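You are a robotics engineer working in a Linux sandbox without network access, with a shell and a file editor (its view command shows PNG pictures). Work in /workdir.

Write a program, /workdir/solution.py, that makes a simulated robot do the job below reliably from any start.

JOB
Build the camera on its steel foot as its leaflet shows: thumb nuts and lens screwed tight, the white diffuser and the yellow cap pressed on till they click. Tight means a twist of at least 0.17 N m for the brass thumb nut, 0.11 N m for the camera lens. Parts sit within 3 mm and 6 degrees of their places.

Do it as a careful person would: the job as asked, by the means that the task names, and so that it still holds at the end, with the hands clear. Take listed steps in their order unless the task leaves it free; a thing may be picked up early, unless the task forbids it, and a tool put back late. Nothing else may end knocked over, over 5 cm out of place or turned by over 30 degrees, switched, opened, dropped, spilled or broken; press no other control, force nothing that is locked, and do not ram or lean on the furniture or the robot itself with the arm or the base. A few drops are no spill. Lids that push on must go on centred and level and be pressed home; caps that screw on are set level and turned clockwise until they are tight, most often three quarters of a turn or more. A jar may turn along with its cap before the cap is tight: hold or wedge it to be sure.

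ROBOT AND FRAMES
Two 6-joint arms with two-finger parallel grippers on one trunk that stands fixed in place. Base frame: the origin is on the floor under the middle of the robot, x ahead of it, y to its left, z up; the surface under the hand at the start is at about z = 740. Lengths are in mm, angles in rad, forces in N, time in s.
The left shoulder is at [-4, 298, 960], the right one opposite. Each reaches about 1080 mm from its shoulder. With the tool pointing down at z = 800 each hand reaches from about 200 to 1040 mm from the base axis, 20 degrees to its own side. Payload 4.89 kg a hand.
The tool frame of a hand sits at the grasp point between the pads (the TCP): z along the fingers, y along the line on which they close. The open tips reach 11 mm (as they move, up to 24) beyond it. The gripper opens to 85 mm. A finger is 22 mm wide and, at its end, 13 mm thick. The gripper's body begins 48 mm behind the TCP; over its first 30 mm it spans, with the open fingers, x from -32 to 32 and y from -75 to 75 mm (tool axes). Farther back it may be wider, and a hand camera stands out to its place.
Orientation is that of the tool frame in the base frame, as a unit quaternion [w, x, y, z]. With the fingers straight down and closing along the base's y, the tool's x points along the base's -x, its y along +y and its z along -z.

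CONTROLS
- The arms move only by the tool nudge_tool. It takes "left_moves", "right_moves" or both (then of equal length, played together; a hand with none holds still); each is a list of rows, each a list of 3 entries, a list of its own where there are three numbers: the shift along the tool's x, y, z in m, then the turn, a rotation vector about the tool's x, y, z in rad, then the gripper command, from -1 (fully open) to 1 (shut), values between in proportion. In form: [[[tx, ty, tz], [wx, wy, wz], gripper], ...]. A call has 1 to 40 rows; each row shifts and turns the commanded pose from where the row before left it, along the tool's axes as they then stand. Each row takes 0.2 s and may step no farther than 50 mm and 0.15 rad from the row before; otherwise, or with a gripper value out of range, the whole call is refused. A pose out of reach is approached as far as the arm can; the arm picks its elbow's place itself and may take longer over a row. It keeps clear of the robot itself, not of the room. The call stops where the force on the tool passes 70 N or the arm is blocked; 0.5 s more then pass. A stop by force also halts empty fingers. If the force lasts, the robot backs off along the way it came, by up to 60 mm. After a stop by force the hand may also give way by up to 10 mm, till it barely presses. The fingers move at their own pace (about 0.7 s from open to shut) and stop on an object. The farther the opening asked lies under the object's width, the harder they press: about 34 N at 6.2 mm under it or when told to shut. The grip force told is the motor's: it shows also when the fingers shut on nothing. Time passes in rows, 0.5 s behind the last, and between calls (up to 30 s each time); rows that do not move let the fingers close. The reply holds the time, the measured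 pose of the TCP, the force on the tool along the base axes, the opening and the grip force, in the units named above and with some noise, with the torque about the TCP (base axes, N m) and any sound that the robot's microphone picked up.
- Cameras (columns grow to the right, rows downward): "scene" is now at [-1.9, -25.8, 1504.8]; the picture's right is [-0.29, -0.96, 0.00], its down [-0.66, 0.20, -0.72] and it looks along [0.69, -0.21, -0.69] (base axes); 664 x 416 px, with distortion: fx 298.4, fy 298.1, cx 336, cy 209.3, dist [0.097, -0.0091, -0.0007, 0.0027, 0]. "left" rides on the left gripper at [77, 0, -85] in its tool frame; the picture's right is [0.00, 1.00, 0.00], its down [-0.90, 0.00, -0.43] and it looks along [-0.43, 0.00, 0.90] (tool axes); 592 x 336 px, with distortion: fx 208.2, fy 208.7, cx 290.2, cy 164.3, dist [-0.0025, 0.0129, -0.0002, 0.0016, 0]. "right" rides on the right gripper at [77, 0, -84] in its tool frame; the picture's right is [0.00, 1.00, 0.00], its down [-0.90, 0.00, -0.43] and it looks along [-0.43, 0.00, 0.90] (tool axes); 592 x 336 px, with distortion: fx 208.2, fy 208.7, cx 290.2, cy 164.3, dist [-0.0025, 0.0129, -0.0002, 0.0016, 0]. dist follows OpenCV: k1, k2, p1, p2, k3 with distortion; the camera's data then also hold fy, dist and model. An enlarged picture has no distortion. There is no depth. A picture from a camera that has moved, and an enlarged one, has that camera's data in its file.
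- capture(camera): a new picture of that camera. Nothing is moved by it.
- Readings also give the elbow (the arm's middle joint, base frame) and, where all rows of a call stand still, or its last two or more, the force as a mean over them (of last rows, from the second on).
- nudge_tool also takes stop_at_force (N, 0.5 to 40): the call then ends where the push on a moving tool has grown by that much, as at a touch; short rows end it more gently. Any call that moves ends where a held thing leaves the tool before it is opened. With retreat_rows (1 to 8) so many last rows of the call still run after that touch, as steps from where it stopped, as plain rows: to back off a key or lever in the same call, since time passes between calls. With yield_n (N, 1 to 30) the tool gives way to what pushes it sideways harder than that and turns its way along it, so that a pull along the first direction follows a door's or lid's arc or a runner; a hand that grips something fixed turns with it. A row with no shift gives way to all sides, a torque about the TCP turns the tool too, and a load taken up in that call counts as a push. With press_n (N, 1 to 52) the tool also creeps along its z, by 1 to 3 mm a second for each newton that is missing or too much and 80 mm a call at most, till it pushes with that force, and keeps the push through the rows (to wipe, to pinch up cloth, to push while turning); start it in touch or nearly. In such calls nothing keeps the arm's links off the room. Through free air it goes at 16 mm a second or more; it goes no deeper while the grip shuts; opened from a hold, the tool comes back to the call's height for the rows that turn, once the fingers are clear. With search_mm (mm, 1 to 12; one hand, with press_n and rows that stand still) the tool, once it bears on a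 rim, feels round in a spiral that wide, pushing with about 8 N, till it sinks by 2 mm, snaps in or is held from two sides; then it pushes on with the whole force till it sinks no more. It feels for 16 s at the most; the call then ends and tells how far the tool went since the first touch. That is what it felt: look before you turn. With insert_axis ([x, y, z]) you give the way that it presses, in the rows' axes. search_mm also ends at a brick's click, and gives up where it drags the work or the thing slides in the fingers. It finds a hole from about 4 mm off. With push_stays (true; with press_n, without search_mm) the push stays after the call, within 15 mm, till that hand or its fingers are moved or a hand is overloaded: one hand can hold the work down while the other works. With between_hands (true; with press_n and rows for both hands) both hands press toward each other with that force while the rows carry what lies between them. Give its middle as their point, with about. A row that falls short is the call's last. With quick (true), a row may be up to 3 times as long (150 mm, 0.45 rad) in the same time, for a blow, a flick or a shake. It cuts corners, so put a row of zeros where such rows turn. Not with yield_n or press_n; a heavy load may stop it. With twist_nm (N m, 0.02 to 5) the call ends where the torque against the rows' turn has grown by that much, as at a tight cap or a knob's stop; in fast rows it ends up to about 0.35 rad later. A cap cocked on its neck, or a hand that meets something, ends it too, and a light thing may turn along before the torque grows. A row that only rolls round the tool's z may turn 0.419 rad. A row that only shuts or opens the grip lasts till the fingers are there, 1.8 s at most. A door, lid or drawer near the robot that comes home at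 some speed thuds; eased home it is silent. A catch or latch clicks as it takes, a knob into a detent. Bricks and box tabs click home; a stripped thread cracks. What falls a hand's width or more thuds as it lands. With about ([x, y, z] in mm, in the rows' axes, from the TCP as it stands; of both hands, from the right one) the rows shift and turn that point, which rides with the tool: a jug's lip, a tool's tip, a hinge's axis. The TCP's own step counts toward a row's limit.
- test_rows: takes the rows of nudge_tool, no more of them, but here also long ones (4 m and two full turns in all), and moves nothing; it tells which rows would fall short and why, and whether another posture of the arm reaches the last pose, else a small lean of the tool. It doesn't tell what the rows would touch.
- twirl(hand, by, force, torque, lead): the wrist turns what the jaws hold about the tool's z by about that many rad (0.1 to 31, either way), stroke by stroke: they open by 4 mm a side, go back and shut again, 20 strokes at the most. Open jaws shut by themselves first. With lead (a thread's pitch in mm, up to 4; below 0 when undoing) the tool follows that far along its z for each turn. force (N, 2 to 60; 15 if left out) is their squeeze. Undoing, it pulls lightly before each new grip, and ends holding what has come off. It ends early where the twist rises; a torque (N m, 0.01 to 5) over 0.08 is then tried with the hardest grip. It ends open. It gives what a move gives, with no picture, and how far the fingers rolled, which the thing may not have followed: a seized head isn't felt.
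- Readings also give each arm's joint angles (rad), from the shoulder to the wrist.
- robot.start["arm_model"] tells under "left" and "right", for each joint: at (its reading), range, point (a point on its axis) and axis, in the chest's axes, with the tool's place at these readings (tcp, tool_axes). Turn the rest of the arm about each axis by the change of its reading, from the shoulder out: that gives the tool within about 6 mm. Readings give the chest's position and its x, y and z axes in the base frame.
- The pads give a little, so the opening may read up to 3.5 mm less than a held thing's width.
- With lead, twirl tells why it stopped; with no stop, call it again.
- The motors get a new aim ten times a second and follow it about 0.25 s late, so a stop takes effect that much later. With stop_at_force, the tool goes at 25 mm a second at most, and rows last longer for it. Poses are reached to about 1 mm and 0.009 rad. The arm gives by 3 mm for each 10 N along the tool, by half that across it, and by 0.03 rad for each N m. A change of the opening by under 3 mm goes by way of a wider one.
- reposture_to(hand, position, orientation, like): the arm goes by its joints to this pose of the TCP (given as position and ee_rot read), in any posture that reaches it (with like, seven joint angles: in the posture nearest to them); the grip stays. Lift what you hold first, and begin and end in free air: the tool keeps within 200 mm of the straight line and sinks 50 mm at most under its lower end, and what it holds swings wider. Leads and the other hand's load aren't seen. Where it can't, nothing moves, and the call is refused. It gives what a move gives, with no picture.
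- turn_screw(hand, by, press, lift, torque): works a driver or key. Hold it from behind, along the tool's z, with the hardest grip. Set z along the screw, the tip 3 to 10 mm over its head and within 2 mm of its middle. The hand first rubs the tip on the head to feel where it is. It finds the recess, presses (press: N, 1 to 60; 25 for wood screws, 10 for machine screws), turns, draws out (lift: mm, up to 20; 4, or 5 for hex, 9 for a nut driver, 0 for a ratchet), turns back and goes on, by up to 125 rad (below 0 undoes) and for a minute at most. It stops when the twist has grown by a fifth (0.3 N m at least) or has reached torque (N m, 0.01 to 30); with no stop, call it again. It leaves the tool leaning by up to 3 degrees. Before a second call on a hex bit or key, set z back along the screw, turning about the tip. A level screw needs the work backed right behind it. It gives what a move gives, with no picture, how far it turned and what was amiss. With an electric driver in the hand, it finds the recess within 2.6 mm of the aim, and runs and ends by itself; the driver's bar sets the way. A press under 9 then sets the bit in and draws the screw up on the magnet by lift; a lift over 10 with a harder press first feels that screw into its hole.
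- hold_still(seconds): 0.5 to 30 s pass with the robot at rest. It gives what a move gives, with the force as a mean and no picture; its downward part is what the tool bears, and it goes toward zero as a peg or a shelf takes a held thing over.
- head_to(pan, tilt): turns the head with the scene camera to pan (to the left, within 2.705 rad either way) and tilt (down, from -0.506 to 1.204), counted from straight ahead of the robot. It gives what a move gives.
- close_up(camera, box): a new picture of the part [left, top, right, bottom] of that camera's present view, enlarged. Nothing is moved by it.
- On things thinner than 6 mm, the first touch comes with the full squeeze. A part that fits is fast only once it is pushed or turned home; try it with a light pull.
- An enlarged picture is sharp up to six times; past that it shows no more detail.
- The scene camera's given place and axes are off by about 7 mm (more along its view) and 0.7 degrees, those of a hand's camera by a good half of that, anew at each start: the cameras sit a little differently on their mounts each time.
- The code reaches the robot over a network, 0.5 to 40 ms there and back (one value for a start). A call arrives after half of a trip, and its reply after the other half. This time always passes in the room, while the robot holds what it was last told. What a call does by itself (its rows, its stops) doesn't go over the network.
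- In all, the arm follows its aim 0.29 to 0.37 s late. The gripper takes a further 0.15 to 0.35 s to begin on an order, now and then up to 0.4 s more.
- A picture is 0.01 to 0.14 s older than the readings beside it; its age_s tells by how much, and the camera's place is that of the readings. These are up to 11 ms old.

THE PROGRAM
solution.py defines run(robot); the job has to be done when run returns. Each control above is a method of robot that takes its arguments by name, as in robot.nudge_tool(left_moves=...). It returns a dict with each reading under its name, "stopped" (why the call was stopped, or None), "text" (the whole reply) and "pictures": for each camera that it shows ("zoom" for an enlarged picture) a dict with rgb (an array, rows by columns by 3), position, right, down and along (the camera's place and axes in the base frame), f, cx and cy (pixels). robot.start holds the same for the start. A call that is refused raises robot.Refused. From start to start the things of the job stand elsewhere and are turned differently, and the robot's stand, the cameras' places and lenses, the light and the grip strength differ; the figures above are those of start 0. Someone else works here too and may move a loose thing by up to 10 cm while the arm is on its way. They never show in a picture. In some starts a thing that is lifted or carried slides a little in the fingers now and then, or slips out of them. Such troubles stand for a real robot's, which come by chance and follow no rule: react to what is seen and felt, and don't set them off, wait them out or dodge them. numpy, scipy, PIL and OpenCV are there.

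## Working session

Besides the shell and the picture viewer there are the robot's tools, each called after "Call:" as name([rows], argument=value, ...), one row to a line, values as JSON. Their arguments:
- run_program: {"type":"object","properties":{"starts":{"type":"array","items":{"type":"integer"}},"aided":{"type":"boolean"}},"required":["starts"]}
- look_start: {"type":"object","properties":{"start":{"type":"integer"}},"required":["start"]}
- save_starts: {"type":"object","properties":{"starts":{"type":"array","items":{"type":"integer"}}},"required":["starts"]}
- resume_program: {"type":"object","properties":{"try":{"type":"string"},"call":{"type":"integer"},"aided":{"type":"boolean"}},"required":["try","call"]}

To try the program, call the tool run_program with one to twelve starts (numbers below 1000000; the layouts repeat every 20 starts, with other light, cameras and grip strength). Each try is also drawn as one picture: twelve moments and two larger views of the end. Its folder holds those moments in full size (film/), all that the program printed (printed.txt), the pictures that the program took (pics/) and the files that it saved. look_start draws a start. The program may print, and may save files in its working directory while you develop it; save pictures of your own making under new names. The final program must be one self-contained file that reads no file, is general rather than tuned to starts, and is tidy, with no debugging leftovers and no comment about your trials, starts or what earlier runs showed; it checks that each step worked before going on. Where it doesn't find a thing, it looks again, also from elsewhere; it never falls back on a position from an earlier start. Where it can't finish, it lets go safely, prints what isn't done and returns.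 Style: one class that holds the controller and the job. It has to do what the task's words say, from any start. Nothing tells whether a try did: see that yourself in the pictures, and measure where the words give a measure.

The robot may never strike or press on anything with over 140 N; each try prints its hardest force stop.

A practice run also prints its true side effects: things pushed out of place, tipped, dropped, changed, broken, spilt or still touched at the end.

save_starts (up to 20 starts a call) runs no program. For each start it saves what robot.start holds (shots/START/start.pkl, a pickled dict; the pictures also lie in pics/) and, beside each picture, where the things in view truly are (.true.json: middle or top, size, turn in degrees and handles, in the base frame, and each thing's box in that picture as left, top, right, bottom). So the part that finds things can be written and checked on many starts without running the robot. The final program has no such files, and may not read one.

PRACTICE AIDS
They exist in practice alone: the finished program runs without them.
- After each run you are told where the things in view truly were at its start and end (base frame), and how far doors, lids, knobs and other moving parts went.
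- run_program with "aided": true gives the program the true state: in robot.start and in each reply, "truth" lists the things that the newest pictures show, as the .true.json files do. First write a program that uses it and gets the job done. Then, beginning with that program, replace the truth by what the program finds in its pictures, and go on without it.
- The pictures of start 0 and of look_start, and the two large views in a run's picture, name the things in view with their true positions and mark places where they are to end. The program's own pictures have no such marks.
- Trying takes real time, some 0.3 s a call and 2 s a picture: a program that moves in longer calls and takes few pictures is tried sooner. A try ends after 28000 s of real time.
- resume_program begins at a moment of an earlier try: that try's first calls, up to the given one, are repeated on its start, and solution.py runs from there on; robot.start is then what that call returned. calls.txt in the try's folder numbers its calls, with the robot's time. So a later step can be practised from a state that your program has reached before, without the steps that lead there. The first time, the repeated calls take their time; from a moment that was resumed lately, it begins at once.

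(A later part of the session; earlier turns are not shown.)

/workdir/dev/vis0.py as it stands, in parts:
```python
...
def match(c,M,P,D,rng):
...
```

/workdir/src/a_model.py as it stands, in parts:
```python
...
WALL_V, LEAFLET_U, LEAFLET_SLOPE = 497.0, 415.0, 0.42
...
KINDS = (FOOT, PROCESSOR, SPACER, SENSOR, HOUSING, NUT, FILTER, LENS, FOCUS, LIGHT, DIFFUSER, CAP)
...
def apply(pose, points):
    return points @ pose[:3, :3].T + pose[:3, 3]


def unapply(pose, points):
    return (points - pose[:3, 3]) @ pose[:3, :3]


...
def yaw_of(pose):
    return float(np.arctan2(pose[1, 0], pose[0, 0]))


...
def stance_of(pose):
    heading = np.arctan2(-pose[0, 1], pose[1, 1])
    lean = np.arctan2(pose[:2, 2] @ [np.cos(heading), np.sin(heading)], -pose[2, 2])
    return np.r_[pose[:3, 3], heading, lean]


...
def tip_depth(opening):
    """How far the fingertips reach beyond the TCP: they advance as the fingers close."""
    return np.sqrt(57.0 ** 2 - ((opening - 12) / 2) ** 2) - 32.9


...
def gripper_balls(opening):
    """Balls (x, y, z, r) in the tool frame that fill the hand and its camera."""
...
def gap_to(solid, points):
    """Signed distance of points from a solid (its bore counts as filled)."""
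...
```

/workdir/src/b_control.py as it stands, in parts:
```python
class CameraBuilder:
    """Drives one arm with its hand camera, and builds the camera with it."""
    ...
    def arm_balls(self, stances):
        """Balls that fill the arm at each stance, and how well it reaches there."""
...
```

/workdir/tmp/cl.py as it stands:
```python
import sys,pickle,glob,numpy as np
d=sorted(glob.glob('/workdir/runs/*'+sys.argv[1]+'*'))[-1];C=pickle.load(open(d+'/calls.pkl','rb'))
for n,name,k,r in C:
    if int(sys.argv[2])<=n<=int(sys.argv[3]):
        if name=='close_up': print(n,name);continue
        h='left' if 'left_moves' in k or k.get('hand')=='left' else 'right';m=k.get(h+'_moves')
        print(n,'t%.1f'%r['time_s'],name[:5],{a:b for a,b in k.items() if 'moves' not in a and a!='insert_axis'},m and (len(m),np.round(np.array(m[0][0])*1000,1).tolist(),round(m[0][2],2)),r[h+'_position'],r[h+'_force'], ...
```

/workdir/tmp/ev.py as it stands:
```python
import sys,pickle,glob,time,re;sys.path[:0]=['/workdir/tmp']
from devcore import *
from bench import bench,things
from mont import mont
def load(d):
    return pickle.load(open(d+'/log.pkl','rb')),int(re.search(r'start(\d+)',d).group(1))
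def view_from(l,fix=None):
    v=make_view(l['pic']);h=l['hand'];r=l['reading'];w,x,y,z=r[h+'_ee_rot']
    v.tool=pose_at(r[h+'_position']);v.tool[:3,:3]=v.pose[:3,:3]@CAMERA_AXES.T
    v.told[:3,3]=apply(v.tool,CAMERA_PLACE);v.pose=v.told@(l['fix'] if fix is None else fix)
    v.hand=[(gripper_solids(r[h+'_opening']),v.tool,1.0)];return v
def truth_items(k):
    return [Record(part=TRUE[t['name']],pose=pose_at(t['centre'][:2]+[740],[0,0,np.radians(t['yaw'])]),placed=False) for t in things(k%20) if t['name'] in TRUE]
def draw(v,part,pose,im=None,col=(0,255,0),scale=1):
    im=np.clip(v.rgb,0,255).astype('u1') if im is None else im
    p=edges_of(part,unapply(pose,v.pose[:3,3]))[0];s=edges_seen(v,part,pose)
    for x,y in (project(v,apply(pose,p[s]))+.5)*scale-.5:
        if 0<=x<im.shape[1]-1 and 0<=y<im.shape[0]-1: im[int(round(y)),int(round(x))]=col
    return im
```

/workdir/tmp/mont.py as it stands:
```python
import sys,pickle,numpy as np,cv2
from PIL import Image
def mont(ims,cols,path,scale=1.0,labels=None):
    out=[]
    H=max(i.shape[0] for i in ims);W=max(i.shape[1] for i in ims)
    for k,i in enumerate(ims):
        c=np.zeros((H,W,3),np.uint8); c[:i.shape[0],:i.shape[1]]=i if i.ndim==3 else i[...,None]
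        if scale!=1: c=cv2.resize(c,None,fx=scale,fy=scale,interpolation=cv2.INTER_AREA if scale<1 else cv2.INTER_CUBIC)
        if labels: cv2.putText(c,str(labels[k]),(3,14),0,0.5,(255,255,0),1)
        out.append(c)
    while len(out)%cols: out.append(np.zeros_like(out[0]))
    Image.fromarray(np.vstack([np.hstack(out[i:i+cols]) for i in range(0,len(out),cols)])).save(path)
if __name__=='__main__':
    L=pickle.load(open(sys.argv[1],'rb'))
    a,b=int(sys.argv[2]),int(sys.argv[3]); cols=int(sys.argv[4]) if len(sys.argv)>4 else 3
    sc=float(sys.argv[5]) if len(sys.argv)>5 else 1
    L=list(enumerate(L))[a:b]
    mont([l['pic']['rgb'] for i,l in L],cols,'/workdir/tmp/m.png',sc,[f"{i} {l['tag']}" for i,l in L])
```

```bash
cd /workdir/tmp; cat ov.py | head -40; ls ../runs/019_start75/film; ls ../runs/019_start75/pics | sed -n 48,60p; head -30 ../runs/019_start75/trace.txt | cut -c1-220
```

```text
"""overlay: run a b [cols]"""
from ev import *
d=sorted(glob.glob('/workdir/runs/*'+sys.argv[1]+'*'))[-1];L,k=load(d);ims=[];lab=[]
idx=[int(a) for a in sys.argv[2].split(',')] if ':' not in sys.argv[2] else range(*map(int,sys.argv[2].split(':')))
for i in idx:
    if i>=len(L): break
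    l=L[i];v=view_from(l);im=np.clip(v.rgb*min(1.8,120/np.median(v.rgb)),0,255).astype('u1')
    if len(sys.argv)<=5:
      for ki,pose,placed in (L[i+1] if i+1<len(L) and not l['load'] else l)['items']:
        if (not l['load'] or ki!=l['load'][0] or placed) and in_picture(v,project(v,pose[:3,3]),-200): draw(v,KINDS[ki],pose,im)
      if l['load']: draw(v,KINDS[l['load'][0]],v.tool@l['load'][1],im,(255,0,255))
    ims.append(im);lab.append(f"{i} {l['tag']}")
mont(ims,int(sys.argv[3]) if len(sys.argv)>3 else 3,'/workdir/tmp/m.png',float(sys.argv[4]) if len(sys.argv)>4 else 1,lab)
00_0s.png
01_64s.png
02_90s.png
03_131s.png
04_185s.png
05_262s.png
06_428s.png
07_640s.png
08_888s.png
09_1223s.png
10_1394s.png
11_1550s.png
079_zoom.png
080_zoom.json
080_zoom.png
094_zoom.json
094_zoom.png
095_zoom.json
095_zoom.png
099_zoom.json
099_zoom.png
100_zoom.json
100_zoom.png
108_zoom.json
108_zoom.png
   measure_stack [v11,v12,v13] share 0.85 moved 0.05 -0.39 0.00 yaw -0.000
c25 locate_stack() -> None
== c25 t74 0
   measure [v15] share 0.97 moved -0.15 -0.06 -0.00 yaw -0.002
c29 measure(processor board@<821.3 1.2 740.0>,v15) -> True
c35 grip(rec,[821.27   1.08 768.28   0.82   0.  ]) -> True F[0.0, 0.1, -0.3] gap 23.9 held [821.37   0.94  -0.  ]
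c36 carry([824.62 -85.58 784.34  -0.72  -0.  ]) -> True F[0.1, 0.1, -0.7] gap 23.9 held [824.25 -85.18  18.  ]
c37 carry([ 828.6  -197.65  847.7    -0.72   -0.  ]) -> True F[0.1, 0.0, -0.5] gap 23.9 held [ 828.05 -198.18   79.9 ]
c38 check_load() -> True F[0.1, 0.0, -0.5] gap 23.9 held [ 827.75 -198.04   79.9 ] TRUE [([828.0, -198.0, 827.0], 1)]
   measure_stack [v17] share 0.97 moved -0.02 -0.28 0.00 yaw -0.002
c46 lower(8.50,0.70) -> False F[0.3, 0.6, 0.4] gap 23.9 held [ 828.78 -197.22   58.9 ]
c47 lower(37.90,3,6) -> False F[-2.2, 0.0, -0.2] gap 23.9 held [ 828.77 -197.48   20.1 ]
c48 lower(12.10,0.70,6) -> True F[-1.8, -0.1, 1.1] gap 23.9 held [ 828.82 -197.2    17.3 ] STOP
c48 feed(step:processor board) -> True F[-1.8, -0.1, 1.1] gap 23.9 held [ 828.82 -197.2    17.3 ] STOP
c48 put(step:processor board) -> True
   measure_stack [v18] share 0.93 moved 0.11 -0.28 0.00 yaw -0.001
   inspect [v19] share 1.00 moved 0.40 0.31 0.00 yaw 0.004
c52 inspect(processor board@<828.8 -197.2 757.3>,step:processor board) -> True
== c52 t117 1
   measure [v21] share 0.95 moved 0.08 -0.07 0.00 yaw -0.000
c56 measure(spacer@<747.4 -100.9 740.0>,v21) -> True
c60 grip(rec,[ 747.47 -101.25  769.1    -0.7     0.  ]) -> True F[-0.4, -0.5, -0.6] gap 11.2 held [ 747.16 -101.29    0.  ]
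c61 carry([ 771.87 -134.38  785.03   -0.72    0.  ]) -> True F[0.0, 0.7, -0.2] gap 11.2 held [ 773.1  -134.91   15.7 ]
c62 carry([ 800.57 -172.99  848.7    -0.72    0.  ]) -> True F[-0.4, 1.1, -0.1] gap 11.2 held [ 800.31 -174.25   79.2 ]
c63 check_load() -> True F[-0.4, 1.1, -0.1] gap 11.2 held [ 800.74 -174.27   79.2 ] TRUE [([800.0, -174.0, 828.0], 1)]
   measure_stack [v23] share 0.86 moved 0.22 -0.11 0.00 yaw -0.004
c71 lower(8.50,0.70) -> False F[-0.6, 0.3, -0.3] gap 11.2 held [ 801.01 -173.58   58.2 ]
c72 lower(35.60,3,6) -> False F[0.0, 0.0, -0.5] gap 11.2 held [ 801.01 -173.58   22.1 ]
c73 lower(12.50,0.70,6) -> True F[-0.7, -0.3, -0.5] gap 11.2 held [ 800.91 -173.78   18.9 ] STOP
c73 feed(step:spacer) -> True F[-0.7, -0.3, -0.5] gap 11.2 held [ 800.91 -173.78   18.9 ] STOP
```

View /workdir/runs/019_start75/film.png

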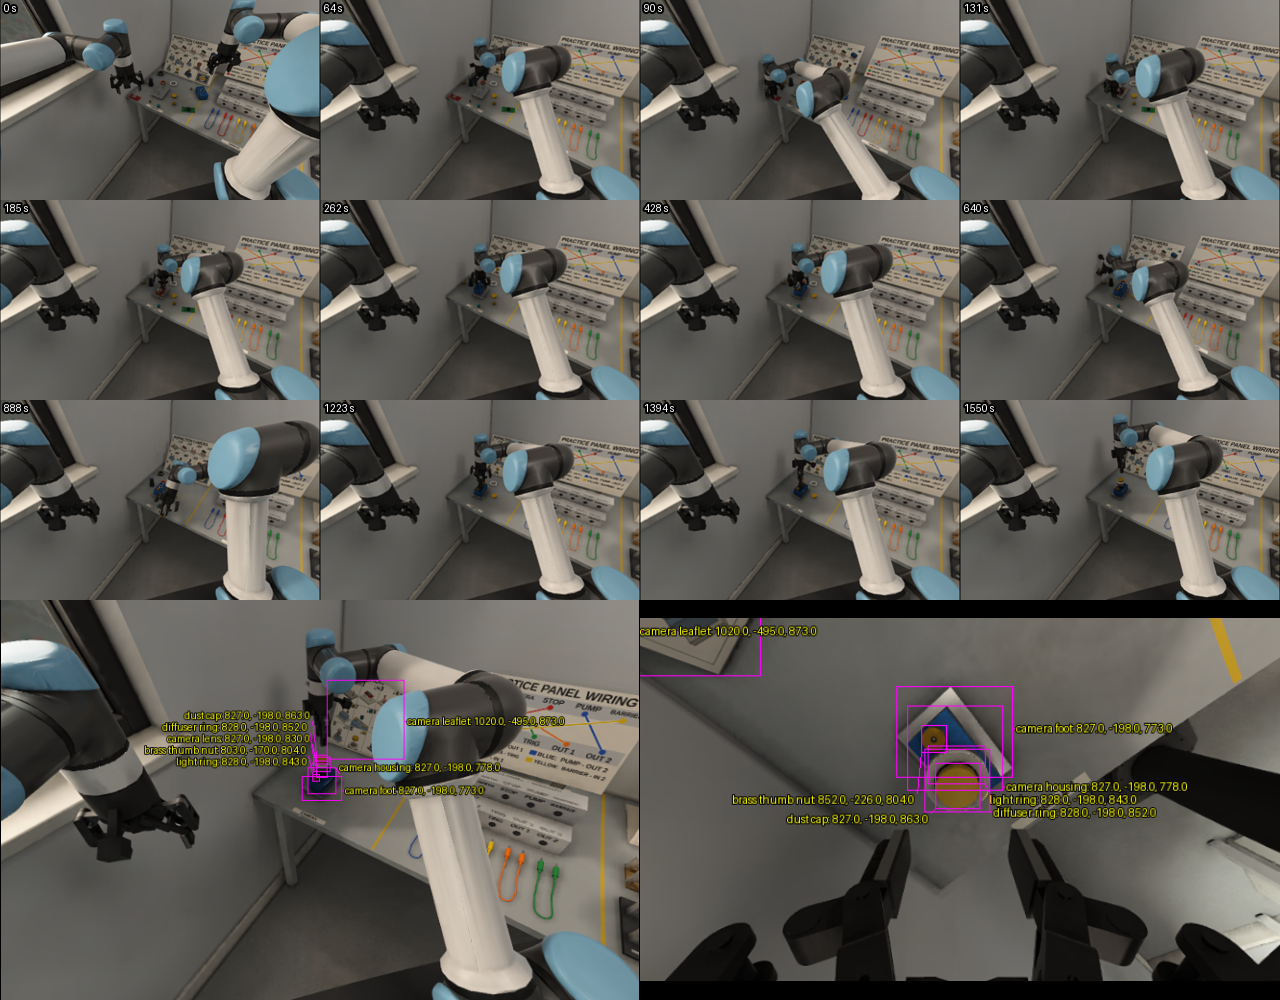

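```bash
cd /workdir/tmp; export OMP_NUM_THREADS=1 OPENBLAS_NUM_THREADS=1; cat ev.py; python3 ov.py 019_start75 51,52,53,54 2 1; sed -n 215,260p ../src/a_model.py; cat ../dev/hook.py
```

```text
import sys,pickle,glob,time,re;sys.path[:0]=['/workdir/tmp']
from devcore import *
from bench import bench,things
from mont import mont
def load(d):
    return pickle.load(open(d+'/log.pkl','rb')),int(re.search(r'start(\d+)',d).group(1))
def view_from(l,fix=None):
    v=make_view(l['pic']);h=l['hand'];r=l['reading'];w,x,y,z=r[h+'_ee_rot']
    v.tool=pose_at(r[h+'_position']);v.tool[:3,:3]=v.pose[:3,:3]@CAMERA_AXES.T
    v.told[:3,3]=apply(v.tool,CAMERA_PLACE);v.pose=v.told@(l['fix'] if fix is None else fix)
    v.hand=[(gripper_solids(r[h+'_opening']),v.tool,1.0)];return v
def truth_items(k):
    return [Record(part=TRUE[t['name']],pose=pose_at(t['centre'][:2]+[740],[0,0,np.radians(t['yaw'])]),placed=False) for t in things(k%20) if t['name'] in TRUE]
def draw(v,part,pose,im=None,col=(0,255,0),scale=1):
    im=np.clip(v.rgb,0,255).astype('u1') if im is None else im
    p=edges_of(part,unapply(pose,v.pose[:3,3]))[0];s=edges_seen(v,part,pose)
    for x,y in (project(v,apply(pose,p[s]))+.5)*scale-.5:
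        if 0<=x<im.shape[1]-1 and 0<=y<im.shape[0]-1: im[int(round(y)),int(round(x))]=col
    return im
    """How far the fingertips reach beyond the TCP: they advance as the fingers close."""
    return np.sqrt(57.0 ** 2 - ((opening - 12) / 2) ** 2) - 32.9


def wide_for(width):
    """The opening with which the fingers go down round a part."""
    return min(FULL_OPENING, width + 14)


def gripper_solids(opening):
    """What hides things from the hand's own camera, in the tool frame."""
    tip, solids = tip_depth(opening), [box(64, 80, -100, -46)]
    for side in (-1, 1):
        solids += [box(24, 15.5, tip - 39, tip + 0.8, y=side * (opening / 2 + 7)),
                   box(32, 38, tip - 62, tip - 37, y=side * (opening / 2 + 13)),
                   box(34, 26, -90, -30, y=side * 62)]
    return solids


def gripper_balls(opening):
    """Balls (x, y, z, r) in the tool frame that fill the hand and its camera."""
    tip = tip_depth(opening)
    balls = [(0, 0, -z, 40) for z in (88, 120, 155, 190)]
    balls += [(82, 0, -97, 23), (55, 0, -115, 16), (-38, 0, -100, 22)]
    for side in (-1, 1):
        balls += [(x, side * (opening / 2 + 6.5), tip - z, 7.5) for x in (-5, 5) for z in (7, 17, 27)]
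        balls += [(0, side * (opening / 2 + 15), tip - 47, 17)]
        balls += [(0, side * 60, -z, 16) for z in (46, 65, 83)]
    return np.array(balls, float)


def gap_to(solid, points):
    """Signed distance of points from a solid (its bore counts as filled)."""
    x, y, z = points[..., 0] - solid.x, points[..., 1] - solid.y, points[..., 2]
    if solid.half is None:
        gaps = [np.hypot(x, y) - solid.r]
    else:
        gaps = [abs(x) - solid.half[0], abs(y) - solid.half[1]]
    gaps = np.array(gaps + [np.maximum(solid.z0 - z, z - solid.z1)])
    return np.linalg.norm(np.maximum(gaps, 0), axis=0) + np.minimum(gaps.max(0), 0)


def rim(solid, z, radius=None):
    """Points round a solid at the height z."""
    if solid.half is None or radius:
        angle = np.linspace(0, 2 * np.pi, 32, endpoint=False)


# ---- development hooks
import pickle, time, traceback, sys
np.set_printoptions(precision=2, suppress=True, linewidth=170)
TRUE = dict(zip(['camera foot','processor board','brass spacer','sensor board','camera housing','brass thumb nut','colour filter','camera lens','focus ring','light ring','diffuser ring','dust cap'], KINDS))
class Spy:
    def __init__(s, robot):
        s._r = robot; s.start = robot.start; s.Refused = getattr(robot, 'Refused', Exception); s.truth = robot.start.get('truth'); s.n = 0; s.calls = []
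    def __getattr__(s, name):
        f = getattr(s._r, name)
        def call(**k):
            r = f(**k); s.n += 1
            if 'left the tool' in str(r['stopped']): TRACE.append('c%d SLIP at %s t%.0f %s' % (s.n, r[[a for a in k if 'moves' in a][0][:-6] + '_position'] if name == 'nudge_tool' else name, r['time_s'], r['stopped'][:20]))
            if r.get('truth'): s.truth = r['truth']
            if k.get('search_mm') or name == 'twirl' or r.get('heard'): TRACE.append('c%d %s %s' % (s.n, name, r['text'].split('head pan')[1][22:].replace('\n', '|')[:300]))
            s.calls.append((s.n, name, k, {a: b for a, b in r.items() if a not in ('pictures', 'truth')}))
            return r
        return call
class Dev(CameraBuilder):
    pics = None
    def __init__(self, robot):
        super().__init__(Spy(robot))
    def view_of(self, picture):
        if self.pics is None: self.pics = []
        view = super().view_of(picture)
        view.index = len(self.pics)
        self.pics.append(dict(pic=picture, hand=self.hand, reading={k: v for k, v in self.reading.items() if k.startswith(self.hand)}, fix=self.camera_fix, tag='c%d %s' % (self.robot.n, sys._getframe(2).f_code.co_name), bay=self.bay,
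                              items=[(KINDS.index(i.part) if i.part in KINDS else -1, i.pose, i.placed) for i in self.items], truth=self.robot.truth,
                              load=self.load and (KINDS.index(self.load.item.part), self.load.pose)))
        return view
    def dump(self):
        pickle.dump(self.pics, open('log.pkl', 'wb'))
        pickle.dump(self.robot.calls, open('calls.pkl', 'wb'))
def fmt(x):
    if isinstance(x, Record):
        if hasattr(x, 'solids'): return x.name
        if hasattr(x, 'entry'): return 'step:' + x.part.name
        if hasattr(x, 'placed'): return '%s@%s' % (x.part.name, fmt(x.pose))
        if hasattr(x, 'rgb'): return 'v%d' % x.index
        return 'rec'
    if isinstance(x, np.ndarray) and x.shape == (4, 4): return '<%.1f %.1f %.1f>' % tuple(x[:3, 3])
    if isinstance(x, (list, tuple)): return '[' + ','.join(fmt(y) for y in x) + ']'
    if isinstance(x, float): return '%.2f' % x
    return str(x)
TRACE = []
def trace(name, state=False):
    if not hasattr(CameraBuilder, name): return
    f = getattr(CameraBuilder, name)
    def g(self, *a, **k):
        head = '%s(%s)' % (name, ','.join([fmt(x) for x in a] + ['%s=%s' % (n, fmt(x)) for n, x in k.items()]))
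        r = f(self, *a, **k)
        line = 'c%d %s -> %s' % (self.robot.n, head, fmt(r))
        if state:
            R = self.reading; h = self.hand
            line += ' F%s gap %.1f' % (R[h + '_force'], self.gap) + (' T%s' % R[h + '_wrist_torque'] if name == 'twist_holds' else '')
            if self.load: line += ' held ' + fmt(self.held_pose[:3, 3] - [0, 0, TABLE])
            if R.get('heard'): line += ' HEARD %s' % R['heard']
            if R['stopped']: line += ' STOP' + ('' if 'force on the tool changed' in R['stopped'] else ' ' + R['stopped'][:150])
            if name == 'check_load' and self.robot.truth and self.load:
                line += ' TRUE ' + str([(t['centre'], t['tilt']) for t in self.robot.truth if TRUE.get(t['name']) is self.load.item.part and t['centre'][2] > 790])
        TRACE.append(line); return r
    setattr(Dev, name, g)
Dev.prepare = lambda self: (self.find_bay(), self.survey(), self.locate_stack())
for n in 'examine turn_up make_room measure locate locate_stack set_aside put screw inspect draw_foot press_home lift_off'.split(): trace(n)
for n in 'lower grip twist_holds feed check_load carry'.split(): trace(n, True)
_fit = fit_edges
def fit_edges(*a, **k):
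    r = _fit(*a, **k)
    name = sys._getframe(1).f_code.co_name
    if name in ('measure', 'measure_stack', 'check_load', 'inspect'):
        d = between(a[2], r[0]); TRACE.append('   %s %s share %.2f moved %.2f %.2f %.2f yaw %.3f' % (name, fmt(a[0]), r[1], *d[:3, 3], yaw_of(d)))
    return r
_ff = fit_freely
def fit_freely(*a):
    r = _ff(*a); TRACE.append('   free %s %s tilt %.0f share %.2f' % (fmt(a[0]), fmt(apply(r[0], a[1].middle)), np.degrees(tilt_of(r[0])), r[1])); return r
def checkpoint(b, tag):
    d = {k: v for k, v in b.__dict__.items() if k not in ('robot', 'pics', 'points')}
    b.__dict__.setdefault('points', []).append((b.robot.n, b.reading['time_s'], tag, pickle.dumps((d, b.robot.start))))
    TRACE.append('== c%d t%.0f %s' % (b.robot.n, b.reading['time_s'], tag))
def restore(robot, path):
    pts = pickle.load(open(path + '/points.pkl', 'rb'))
    n, t, tag, blob = min(pts, key=lambda p: abs(p[1] - robot.start['time_s']))
    d, start = pickle.loads(blob)
    b = Dev.__new__(Dev); b.robot = Spy(robot); b.robot.start = start; b.robot.n = n; b.__dict__.update(d)
    b.points = [p for p in pts if p[0] < n]
    for i in b.items: i.part = [k for k in KINDS if k.name == i.part.name][0]
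    return b, tag
def finish_dev(b):
    b.dump(); pickle.dump(b.__dict__.get('points'), open('points.pkl', 'wb')); open('trace.txt', 'w').write('\n'.join(TRACE) + '\n')
```

View /workdir/tmp/m.png

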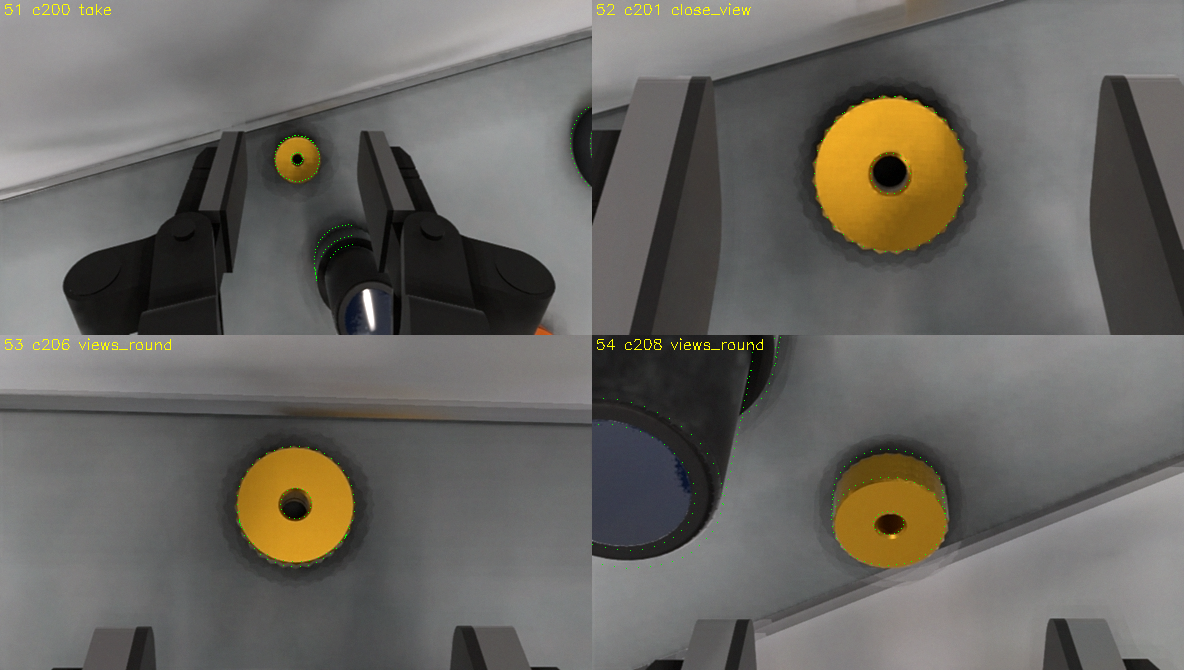

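```bash
cd /workdir/tmp; export OMP_NUM_THREADS=1 OPENBLAS_NUM_THREADS=1; cat > t_gap.py <<'E'
from ev import *
d='/workdir/runs/019_start75';L,k=load(d);l=L[52]
C=pickle.load(open(d+'/calls.pkl','rb'))
bay=l['bay'];print(unapply(bay,np.array([968.7,-89,740.])), 'yaw',yaw_of(bay))
pts=pickle.load(open(d+'/points.pkl','rb'));dd,start=pickle.loads(pts[6][3])
b=CameraBuilder.__new__(CameraBuilder);b.__dict__.update(dd)
for n,name,kk,r in C:
    if n in (202,203,214,215,226,227,358,359):
        b.reading=r;T=b.tool;balls=gripper_balls(38.2);c=apply(T,balls[:,:3]);loc=unapply(bay,c)
        w=WALL_V-loc[:,1]-balls[:,3];i=w.argmin()
        s=stance_of(T);cen,rad,reach,_=b.arm_balls(s[None]);la=unapply(bay,cen[0])
        out=[]
        for ki,pose,pl in l['items']:
            g=np.minimum.reduce([gap_to(so,unapply(pose,c)) for so in KINDS[ki].solids])-balls[:,3]
            if g.min()<12: out.append((KINDS[ki].name,round(g.min(),1),balls[g.argmin()].round().tolist()))
        print(n,T[:3,3],r['right_force'],r['right_wrist_torque'],'wall',w[i].round(1),balls[i],'arm',(WALL_V-la[:,1]-rad).round(),reach.round(),out,bool(r['stopped']))
for t in l['truth']: print(t['name'],t['centre'],t['size'])
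for ki,pose,pl in l['items']: print(KINDS[ki].name,pose[:3,3])
E
python3 t_gap.py
```

```text
[188.4 459.9   0. ] yaw -0.7891325092905874
202 [960.8 -91.8 789.3] [2.6, 0.7, 2.2] [-0.12, 0.03, 0.03] wall 8.6 [ 82.   0. -97.  23.] arm [108. 176. 248. 507. 326. 381. 436. 484.] [26.] [('lens', np.float64(2.3), [0.0, 34.0, -24.0, 17.0])] False
203 [961.5 -91.7 787.5] [-0.4, -0.2, -0.4] [-0.05, -0.02, -0.03] wall 7.6 [ 82.   0. -97.  23.] arm [107. 176. 247. 506. 325. 380. 436. 483.] [27.] [('lens', np.float64(2.7), [0.0, 34.0, -24.0, 17.0])] True
214 [962.5 -92.8 788.6] [-0.7, -0.9, -0.3] [-0.01, 0.01, 0.01] wall 9.0 [ 82.   0. -97.  23.] arm [109. 177. 249. 507. 327. 382. 437. 484.] [27.] [('lens', np.float64(3.3), [0.0, 34.0, -24.0, 17.0])] False
215 [962.8 -92.5 786.9] [0.2, -0.2, 0.2] [0.0, -0.04, 0.02] wall 8.3 [ 82.   0. -97.  23.] arm [108. 176. 248. 507. 326. 381. 436. 483.] [27.] [('lens', np.float64(3.5), [0.0, 34.0, -24.0, 17.0])] True
226 [962.5 -94.1 788.8] [1.0, 1.2, 2.5] [-0.1, 0.04, 0.04] wall 9.6 [ 82.   0. -97.  23.] arm [109. 178. 249. 508. 327. 382. 438. 485.] [28.] [('lens', np.float64(3.0), [0.0, 34.0, -24.0, 17.0])] False
227 [962.8 -93.5 787.5] [-0.4, 0.8, 1.1] [-0.03, 0.03, -0.01] wall 8.8 [ 82.   0. -97.  23.] arm [108. 177. 248. 507. 326. 382. 437. 484.] [27.] [('lens', np.float64(3.3), [0.0, 34.0, -24.0, 17.0])] True
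358 [961.5 -94.6 788.3] [-0.2, -0.1, -0.2] [0.02, 0.02, 0.0] wall 10.6 [ 82.   0. -97.  23.] arm [110. 178. 250. 508. 328. 383. 438. 485.] [28.] [('lens', np.float64(1.8), [0.0, 34.0, -24.0, 17.0])] False
359 [961.6 -92.1 772.1] [-0.9, 0.6, 1.0] [-0.03, 0.04, -0.02] wall 8.7 [ 82.   0. -97.  23.] arm [108. 177. 248. 504. 326. 380. 435. 481.] [27.] [('thumb nut', np.float64(6.0), [-5.0, 26.0, 16.0, 8.0]), ('lens', np.float64(2.0), [0.0, 0.0, -88.0, 40.0])] False
camera foot [827.0, -197.0, 773.0] [130.0, 90.0, 66.0]
processor board [828.0, -197.0, 765.0] [88.0, 44.0, 15.0]
brass spacer [800.0, -173.0, 768.0] [12.0, 12.0, 18.0]
brass spacer [856.0, -221.0, 768.0] [12.0, 12.0, 18.0]
sensor board [828.0, -197.0, 784.0] [88.0, 44.0, 13.0]
camera housing [828.0, -197.0, 778.0] [102.0, 56.0, 49.0]
colour filter [690.0, -150.0, 747.0] [20.0, 20.0, 15.0]
focus ring [937.0, -241.0, 746.0] [42.0, 42.0, 12.0]
light ring [1065.0, -249.0, 750.0] [58.0, 58.0, 20.0]
brass thumb nut [800.0, -172.0, 804.0] [25.0, 25.0, 14.0]
brass thumb nut [969.0, -89.0, 747.0] [25.0, 25.0, 14.0]
camera lens [934.0, -141.0, 772.0] [38.0, 38.0, 65.0]
diffuser ring [906.0, -318.0, 744.0] [58.0, 58.0, 9.0]
dust cap [764.0, -285.0, 746.0] [37.0, 37.0, 13.0]
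camera leaflet [1020.0, -495.0, 873.0] [420.0, 193.0, 265.0]
dust cap [ 764.6  -284.92  740.  ]
focus ring [ 937.23 -240.17  740.  ]
thumb nut [ 799.96 -172.54  797.  ]
diffuser [ 906.15 -317.56  740.  ]
spacer [ 800.78 -172.78  758.6 ]
housing [ 828.31 -196.96  754.  ]
thumb nut [969.26 -88.15 740.  ]
processor board [ 828.42 -196.96  757.  ]
light ring [1065.04 -248.01  740.  ]
lens [ 934.43 -140.41  740.  ]
spacer [ 855.97 -220.78  758.6 ]
sensor board [ 827.72 -196.58  776.6 ]
colour filter [ 690.44 -149.63  740.  ]
steel foot [ 827.92 -196.93  740.  ]
```

```bash
cd /workdir/tmp; export OMP_NUM_THREADS=1 OPENBLAS_NUM_THREADS=1; cat >> t_gap.py <<'E'
a=np.linspace(0,2*np.pi,24,endpoint=False);rimp=np.c_[934.2+15*np.cos(a),-140.7+15*np.sin(a),805+0*a]
for n,name,kk,r in C:
    if n in (202,226,358,359):
        b.reading=r;p=unapply(b.tool,rimp);print(n,tip_depth(38.2));print(p[np.argsort(-p[:,0])[:9]].round(1).tolist())
E
python3 t_gap.py | tail -8; python3 ov.py 019_start75 51 1 2 x
```

```text
202 22.574228250603
[[-18.0, 29.2, -31.1], [-18.5, 33.1, -31.4], [-18.5, 25.3, -31.4], [-19.7, 36.7, -32.2], [-19.7, 21.7, -32.2], [-21.7, 39.9, -33.5], [-21.7, 18.6, -33.6], [-24.2, 42.2, -35.2], [-24.3, 16.3, -35.4]]
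226 22.574228250603
[[-18.0, 26.2, -31.9], [-18.4, 22.3, -32.2], [-18.4, 30.1, -32.2], [-19.6, 18.7, -33.0], [-19.6, 33.7, -33.0], [-21.6, 15.6, -34.4], [-21.6, 36.8, -34.4], [-24.1, 13.2, -36.1], [-24.2, 39.2, -36.1]]
358 22.574228250603
[[-16.7, 26.3, -31.7], [-17.1, 30.1, -32.0], [-17.1, 22.4, -32.0], [-18.4, 33.8, -32.8], [-18.4, 18.8, -32.8], [-20.3, 36.9, -34.2], [-20.4, 15.7, -34.2], [-22.9, 39.3, -35.9], [-22.9, 13.3, -35.9]]
359 22.574228250603
[[-8.7, 28.4, -45.8], [-9.1, 32.3, -46.1], [-9.1, 24.5, -46.1], [-10.4, 35.9, -46.9], [-10.4, 20.9, -46.9], [-12.4, 39.0, -48.2], [-12.4, 17.8, -48.3], [-14.9, 41.4, -50.0], [-14.9, 15.4, -50.0]]
```

View /workdir/tmp/m.png

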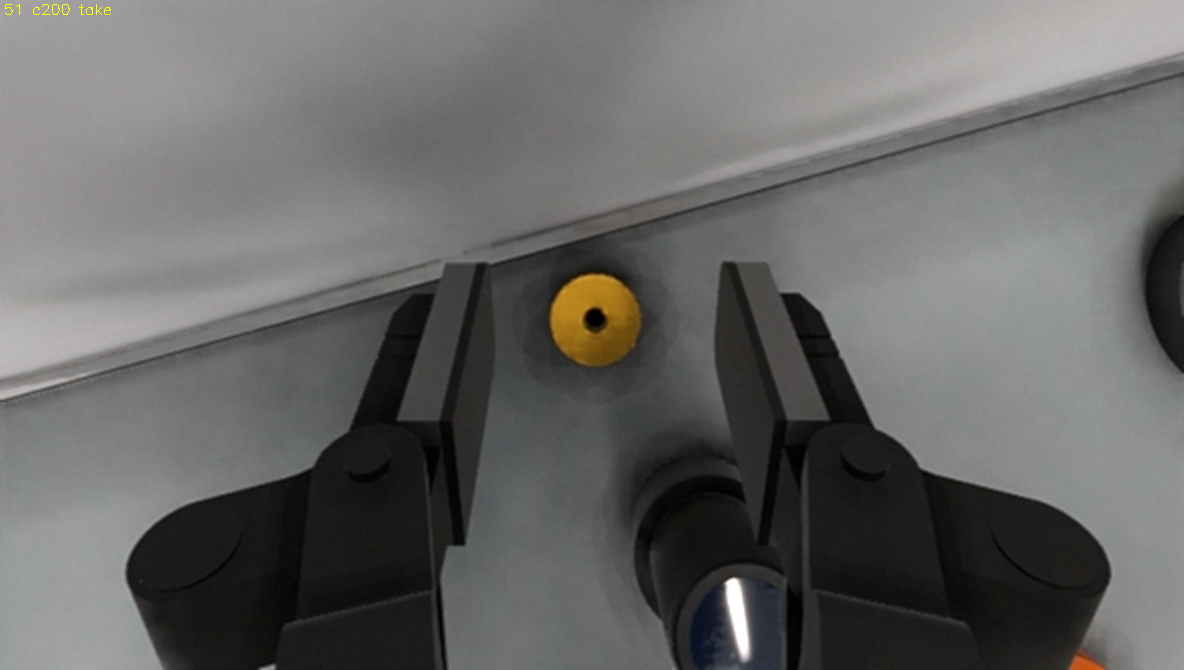

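```bash
cd /workdir/tmp; export OMP_NUM_THREADS=1 OPENBLAS_NUM_THREADS=1; cat > t_srch.py <<'E'
import pickle,glob,numpy as np,re
for d in sorted(glob.glob('/workdir/runs/01[0-9]*')):
    try: C=pickle.load(open(d+'/calls.pkl','rb'))
    except: continue
    for i,(n,name,k,r) in enumerate(C):
        if k.get('search_mm'):
            h='left' if 'left_moves' in k else 'right';p=C[i-1][3]
            dv=np.array(r[h+'_position'])-p[h+'_position']
            print(d[-11:],n,'dt%.1f'%(r['time_s']-p['time_s']),dv.round(1),r[h+'_force'],'gap',r[h+'_opening'],(r['stopped'] or 'NONE')[29:110], {a:b for a,b in r.items() if not re.match('left|right|time|text|stopped|chest|head',a)})
C=pickle.load(open('/workdir/runs/019_start63/calls.pkl','rb'))
print([r['text'] for n,_,k,r in C if n==176][0])
E
python3 t_srch.py | cut -c1-230; python3 ov.py 019_start63 49,50,51,52,54,55 3 0.7
```

```text
/014_start0 101 dt12.2 [ -1.1  -0.2 -46.2] [1.0, 0.5, 1.5] gap 11.3 : it sank and bears again, or is held from two sides; the commanded pose is now t {'the right tool went since the first touch': [-0.7, -0.1, 0.0]}
/014_start7 82 dt12.6 [  2.2   2.  -46.8] [0.2, -0.4, 0.8] gap 11.1 : it sank and bears again, or is held from two sides; the commanded pose is now t {'the right tool went since the first touch': [1.6, 1.1, -0.2]}
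016_start25 348 dt4.6 [ -0.4  -0.3 -39. ] [0.0, 0.2, 1.3] gap 40.8 : it sank and bears again, or is held from two sides; the commanded pose is now t {'the right tool went since the first touch': [-0.8, -0.3, -39.2]}
016_start31 376 dt6.4 [ -1.8  -0.9 -41. ] [1.6, 0.1, 0.7] gap 41.3  it sank and bears again, or is held from two sides; the commanded pose is now th {'the left tool went since the first touch': [-1.6, -1.0, -40.9]}
016_start33 158 dt3.7 [ -1.1   0.5 -19.7] [-0.1, -0.3, 0.7] gap 24.1  it sank and bears again, or is held from two sides; the commanded pose is now th {'the left tool went since the first touch': [-1.1, 0.6, -19.4]}Traceback (most recent call last):
  File "/workdir/tmp/t_srch.py", line 8, in <module>
    dv=np.array(r[h+'_position'])-p[h+'_position']
                                  ~^^^^^^^^^^^^^^^
KeyError: 'right_position'
```

View /workdir/tmp/m.png

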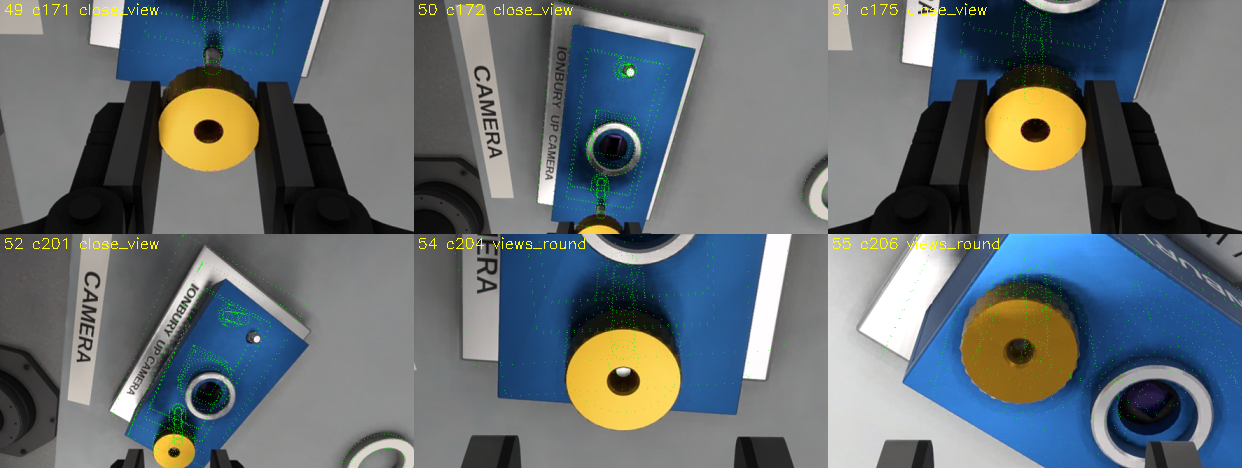

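```bash
cd /workdir/tmp; export OMP_NUM_THREADS=1 OPENBLAS_NUM_THREADS=1; sed -i "s/p=C\[i-1\]\[3\]/p=[c[3] for c in C[:i] if h+'_position' in c[3]][-1]/" t_srch.py; python3 t_srch.py | cut -c1-250; python3 cl.py 019_start63 185 200 | cut -c1-200
```

```text
/014_start0 101 dt12.2 [ -1.1  -0.2 -46.2] [1.0, 0.5, 1.5] gap 11.3 : it sank and bears again, or is held from two sides; the commanded pose is now t {'the right tool went since the first touch': [-0.7, -0.1, 0.0]}
/014_start7 82 dt12.6 [  2.2   2.  -46.8] [0.2, -0.4, 0.8] gap 11.1 : it sank and bears again, or is held from two sides; the commanded pose is now t {'the right tool went since the first touch': [1.6, 1.1, -0.2]}
016_start25 348 dt4.6 [ -0.4  -0.3 -39. ] [0.0, 0.2, 1.3] gap 40.8 : it sank and bears again, or is held from two sides; the commanded pose is now t {'the right tool went since the first touch': [-0.8, -0.3, -39.2]}
016_start31 376 dt6.4 [ -1.8  -0.9 -41. ] [1.6, 0.1, 0.7] gap 41.3  it sank and bears again, or is held from two sides; the commanded pose is now th {'the left tool went since the first touch': [-1.6, -1.0, -40.9]}
016_start33 158 dt3.7 [ -1.1   0.5 -19.7] [-0.1, -0.3, 0.7] gap 24.1  it sank and bears again, or is held from two sides; the commanded pose is now th {'the left tool went since the first touch': [-1.1, 0.6, -19.4]}
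019_start60 98 dt6.8 [ -0.2  -1.5 -47.3] [-0.3, 0.4, 0.8] gap 11.1 : it sank and bears again, or is held from two sides; the commanded pose is now t {'the right tool went since the first touch': [-0.7, -1.8, -47.2]}
019_start60 422 dt2.4 [ 0.3 -1.2 -5.3] [0.7, 0.0, 1.6] gap 56.0 : it sank and bears again, or is held from two sides; the commanded pose is now t {'the right tool went since the first touch': [0.7, -0.8, -0.7], 'heard': 'snap'}
019_start63 78 dt6.2 [ -0.2  -0.4 -46. ] [0.7, -0.5, 1.6] gap 11.3  it sank and bears again, or is held from two sides; the commanded pose is now th {'the left tool went since the first touch': [0.2, -0.3, -37.7]}
019_start63 176 dt13.2 [-7.9 -6.6 -3.9] [-4.0, -2.7, 1.3] gap 23.2  {'the left tool went since the first touch': [-7.7, -6.8, -0.7]}
019_start64 140 dt8.9 [ -1.6  -1.1 -27.4] [1.4, -0.4, 1.4] gap 24.2  it sank and bears again, or is held from two sides; the commanded pose is now th {'the left tool went since the first touch': [-1.0, -1.0, 0.3]}
019_start67 104 dt12.2 [ -1.7  -1.3 -45.6] [0.8, -0.7, 0.2] gap 12.1 : it sank and bears again, or is held from two sides; the commanded pose is now t {'the right tool went since the first touch': [-1.9, -1.3, -0.1]}
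019_start75 123 dt4.7 [ -0.5   0.  -27.2] [-0.4, 0.1, 0.9] gap 24.2 : it sank and bears again, or is held from two sides; the commanded pose is now t {'the right tool went since the first touch': [-0.3, 0.0, -19.2]}
019_start75 466 dt9.5 [-0.1 -2.1 -3.5] [0.7, -0.5, 1.1] gap 29.8 : it sank and bears again, or is held from two sides; the commanded pose is now t {'the right tool went since the first touch': [0.1, -2.1, -3.3]}
019_start75 521 dt4.8 [ -0.5   0.  -39. ] [-0.5, -0.4, 1.0] gap 41.5 : it sank and bears again, or is held from two sides; the commanded pose is now t {'the right tool went since the first touch': [-0.3, 0.2, -39.0]}
time_s: 326.3
left_position: [590.5, 451.1, 831.7]
left_ee_rot: [0.004, 0.703, 0.711, -0.001]
left_force: [-4.0, -2.7, 1.3]
left_mean force: [0.48, -0.1, 6.09]
left_wrist_torque: [-0.08, -0.12, -0.01]
left_opening: 23.2
left_grip_force: 39.7
left_joint angles: [-0.318, 0.349, 0.0, 2.039, 2.389, 1.564, -1.876]
left_elbow: [202.0, 459.3, 1358.7]
right_position: [339.9, -162.8, 1100.5]
right_ee_rot: [0.001, 0.0, 1.0, 0.0]
right_force: [0.1, 0.1, -0.5]
right_mean force: [-0.02, 0.0, -0.04]
right_wrist_torque: [-0.01, -0.04, 0.0]
right_opening: 85.4
right_grip_force: 0.1
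right_joint angles: [0.382, -0.326, 0.0, 1.948, 1.625, 1.571, 0.382]
right_elbow: [-68.4, -465.5, 1361.0]
left joints allow a turn about the tool's z of: [1.047, -4.887]
the left tool went since the first touch: [-7.7, -6.8, -0.7]
chest position: [-0.0, -0.2, 960.0]
chest axes: [[1.0, 0.0, 0.0002], [0.0, 1.0, 0.0001], [-0.0002, -0.0001, 1.0]]
head pan, tilt: [0.456, 0.812]
185 t396.3 twirl {'hand': 'left', 'by': 14.0, 'force': 15, 'torque': 0.25, 'lead': 0.8} None [591.9, 447.6, 830.5] [0.3, -0.3, 0.6] 35.1 0.1  
186 t397.2 nudge {} (1, [-7.8, 9.1, 0.1], 0.17) [598.3, 455.7, 830.8] [-2.3, -8.3, 0.3] 36.6 3.9  
187 t398.0 nudge {} (1, [-0.1, 0.9, 0.1], 0.17) [598.2, 455.7, 830.9] [-2.1, -8.7, -0.5] 36.6 3.7  
188 t398.8 nudge {} (1, [-0.2, 0.8, 0.2], 0.17) [598.5, 456.8, 830.9] [-1.4, -8.7, 0.6] 36.6 3.9  
189 t450.1 twirl {'hand': 'left', 'by': 14.0, 'force': 15, 'torque': 0.25, 'lead': 0.8} None [589.5, 453.3, 829.7] [1.2, 1.2, 0.3] 35.2 0.0  
190 t451.0 nudge {} (1, [1.7, 9.7, 1.1], 0.17) [595.9, 456.6, 828.5] [-6.5, -3.1, 1.5] 36.6 3.6  
191 t451.8 nudge {} (1, [0.2, 1.2, -0.1], 0.17) [596.9, 456.6, 828.8] [-7.5, -3.2, 1.2] 36.6 4.9  
192 t452.6 nudge {} (1, [0.3, 0.7, 0.0], 0.17) [597.3, 456.7, 829.0] [-7.5, -5.5, 1.0] 36.6 4.7  
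193 t500.7 twirl {'hand': 'left', 'by': 14.0, 'force': 15, 'torque': 0.25, 'lead': 0.8} None [595.7, 453.7, 829.2] [0.6, -0.1, 0.1] 35.2 0.0  the twist at the wrist rose to the torque asked for
194 t501.6 nudge {} (1, [3.0, 3.8, 1.7], 0.17) [598.6, 457.4, 827.2] [-0.4, -0.3, 0.2] 35.2 0.0  
195 t503.4 nudge {} (1, [0.0, 0.0, -0.0], 1.0) [596.2, 457.1, 827.1] [-5.3, -2.3, 0.2] 23.1 39.8  
196 t504.2 nudge {} (1, [0.0, 0.0, -0.0], 1.0) [596.3, 456.9, 827.2] [-5.7, -2.5, 1.2] 23.1 40.3  
197 t505.0 nudge {} (1, [0.0, 0.0, -0.0], 1.0) [596.3, 456.8, 827.2] [-6.0, -2.2, 3.0] 23.1 39.8  
198 t505.9 nudge {} (1, [0.0, 0.0, -0.0], 1.0) [596.4, 456.8, 827.2] [-5.6, -2.0, 0.6] 23.1 39.9  
199 t507.5 nudge {} (1, [0.0, 0.0, -0.0], 0.21) [596.4, 456.8, 827.2] [-0.2, 0.3, 0.0] 33.2 0.1  
200 t508.7 nudge {} (3, [0.0, -0.0, -7.9], 0.21) [597.8, 457.7, 850.9] [-0.3, 0.0, -0.8] 33.2 0.0  
```

```bash
cd /workdir; grep -n '^def ' src/a_model.py | sed -n '30,200p' | cut -c1-130
```

```text
267:def hull_points(solids):
271:def skin_of(part):
281:def flanks_of(part):
297:def level_poses(part, pose, axis):
309:def best_tip(patch, hull, floors):
327:def edges_of(part, eye):
371:def hidden(points, eye, bodies):
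395:def make_view(picture):
416:def project(view, points):
421:def ray_through(view, pixel):
425:def on_level(view, pixel, z):
431:def sample(image, pixels):
435:def in_picture(view, pixels, border=3):
439:def ramp(values, low, high):
443:def disc(radius):
447:def pixels_per_mm(view):
452:def tint_map(view, tint):
476:def table_brightness(view, brightness, grey):
486:def paint(canvas, pixels, value):
492:def stencil(view, part, pose, corner, scale, shape):
515:def slide_stencil(view, tint, known, part, pose, reach):
539:def edge_terms(view, part, pose, reach, seen):
571:def edges_seen(view, part, pose, others=()):
577:def trust(terms, reach):
583:def borne_out(terms):
588:def support(terms):
593:def fit_edges(views, part, pose, spread, reach=2.5, others=(), frame=np.eye(4)):
613:def snap(view, part, pose, reach, others=()):
634:def lying_spread(part, shift=20.0):
639:def level_grid(frame, us, vs, z):
644:def from_above(view, image, grid):
650:def find_tape(views):
681:def front_edge(views, frame):
695:def in_bay(bay, point, margin=0.0):
700:def hand_mask(view):
709:def colour_maps(view, part, bay, items=()):
725:def blobs(view, tint, known, part):
737:def colour_patches(view, part, bay):
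747:def search_part(view, part, bay):
757:def match_stencil(view, tint, known, part, pose):
766:def rests_of(part):
778:def flipped(part, pose):
783:def tilted(part, pose, angle):
789:def on_table(part, pose):
794:def looks_of(part):
799:def search_fallen(view, part, bay, items):
812:def match_views(views, maps, part, pose, reach):
824:def coloured_poses(views, maps, part, middle):
838:def fit_freely(views, part, middle, bay, items):
863:def search_foot(view, bay, others):
```

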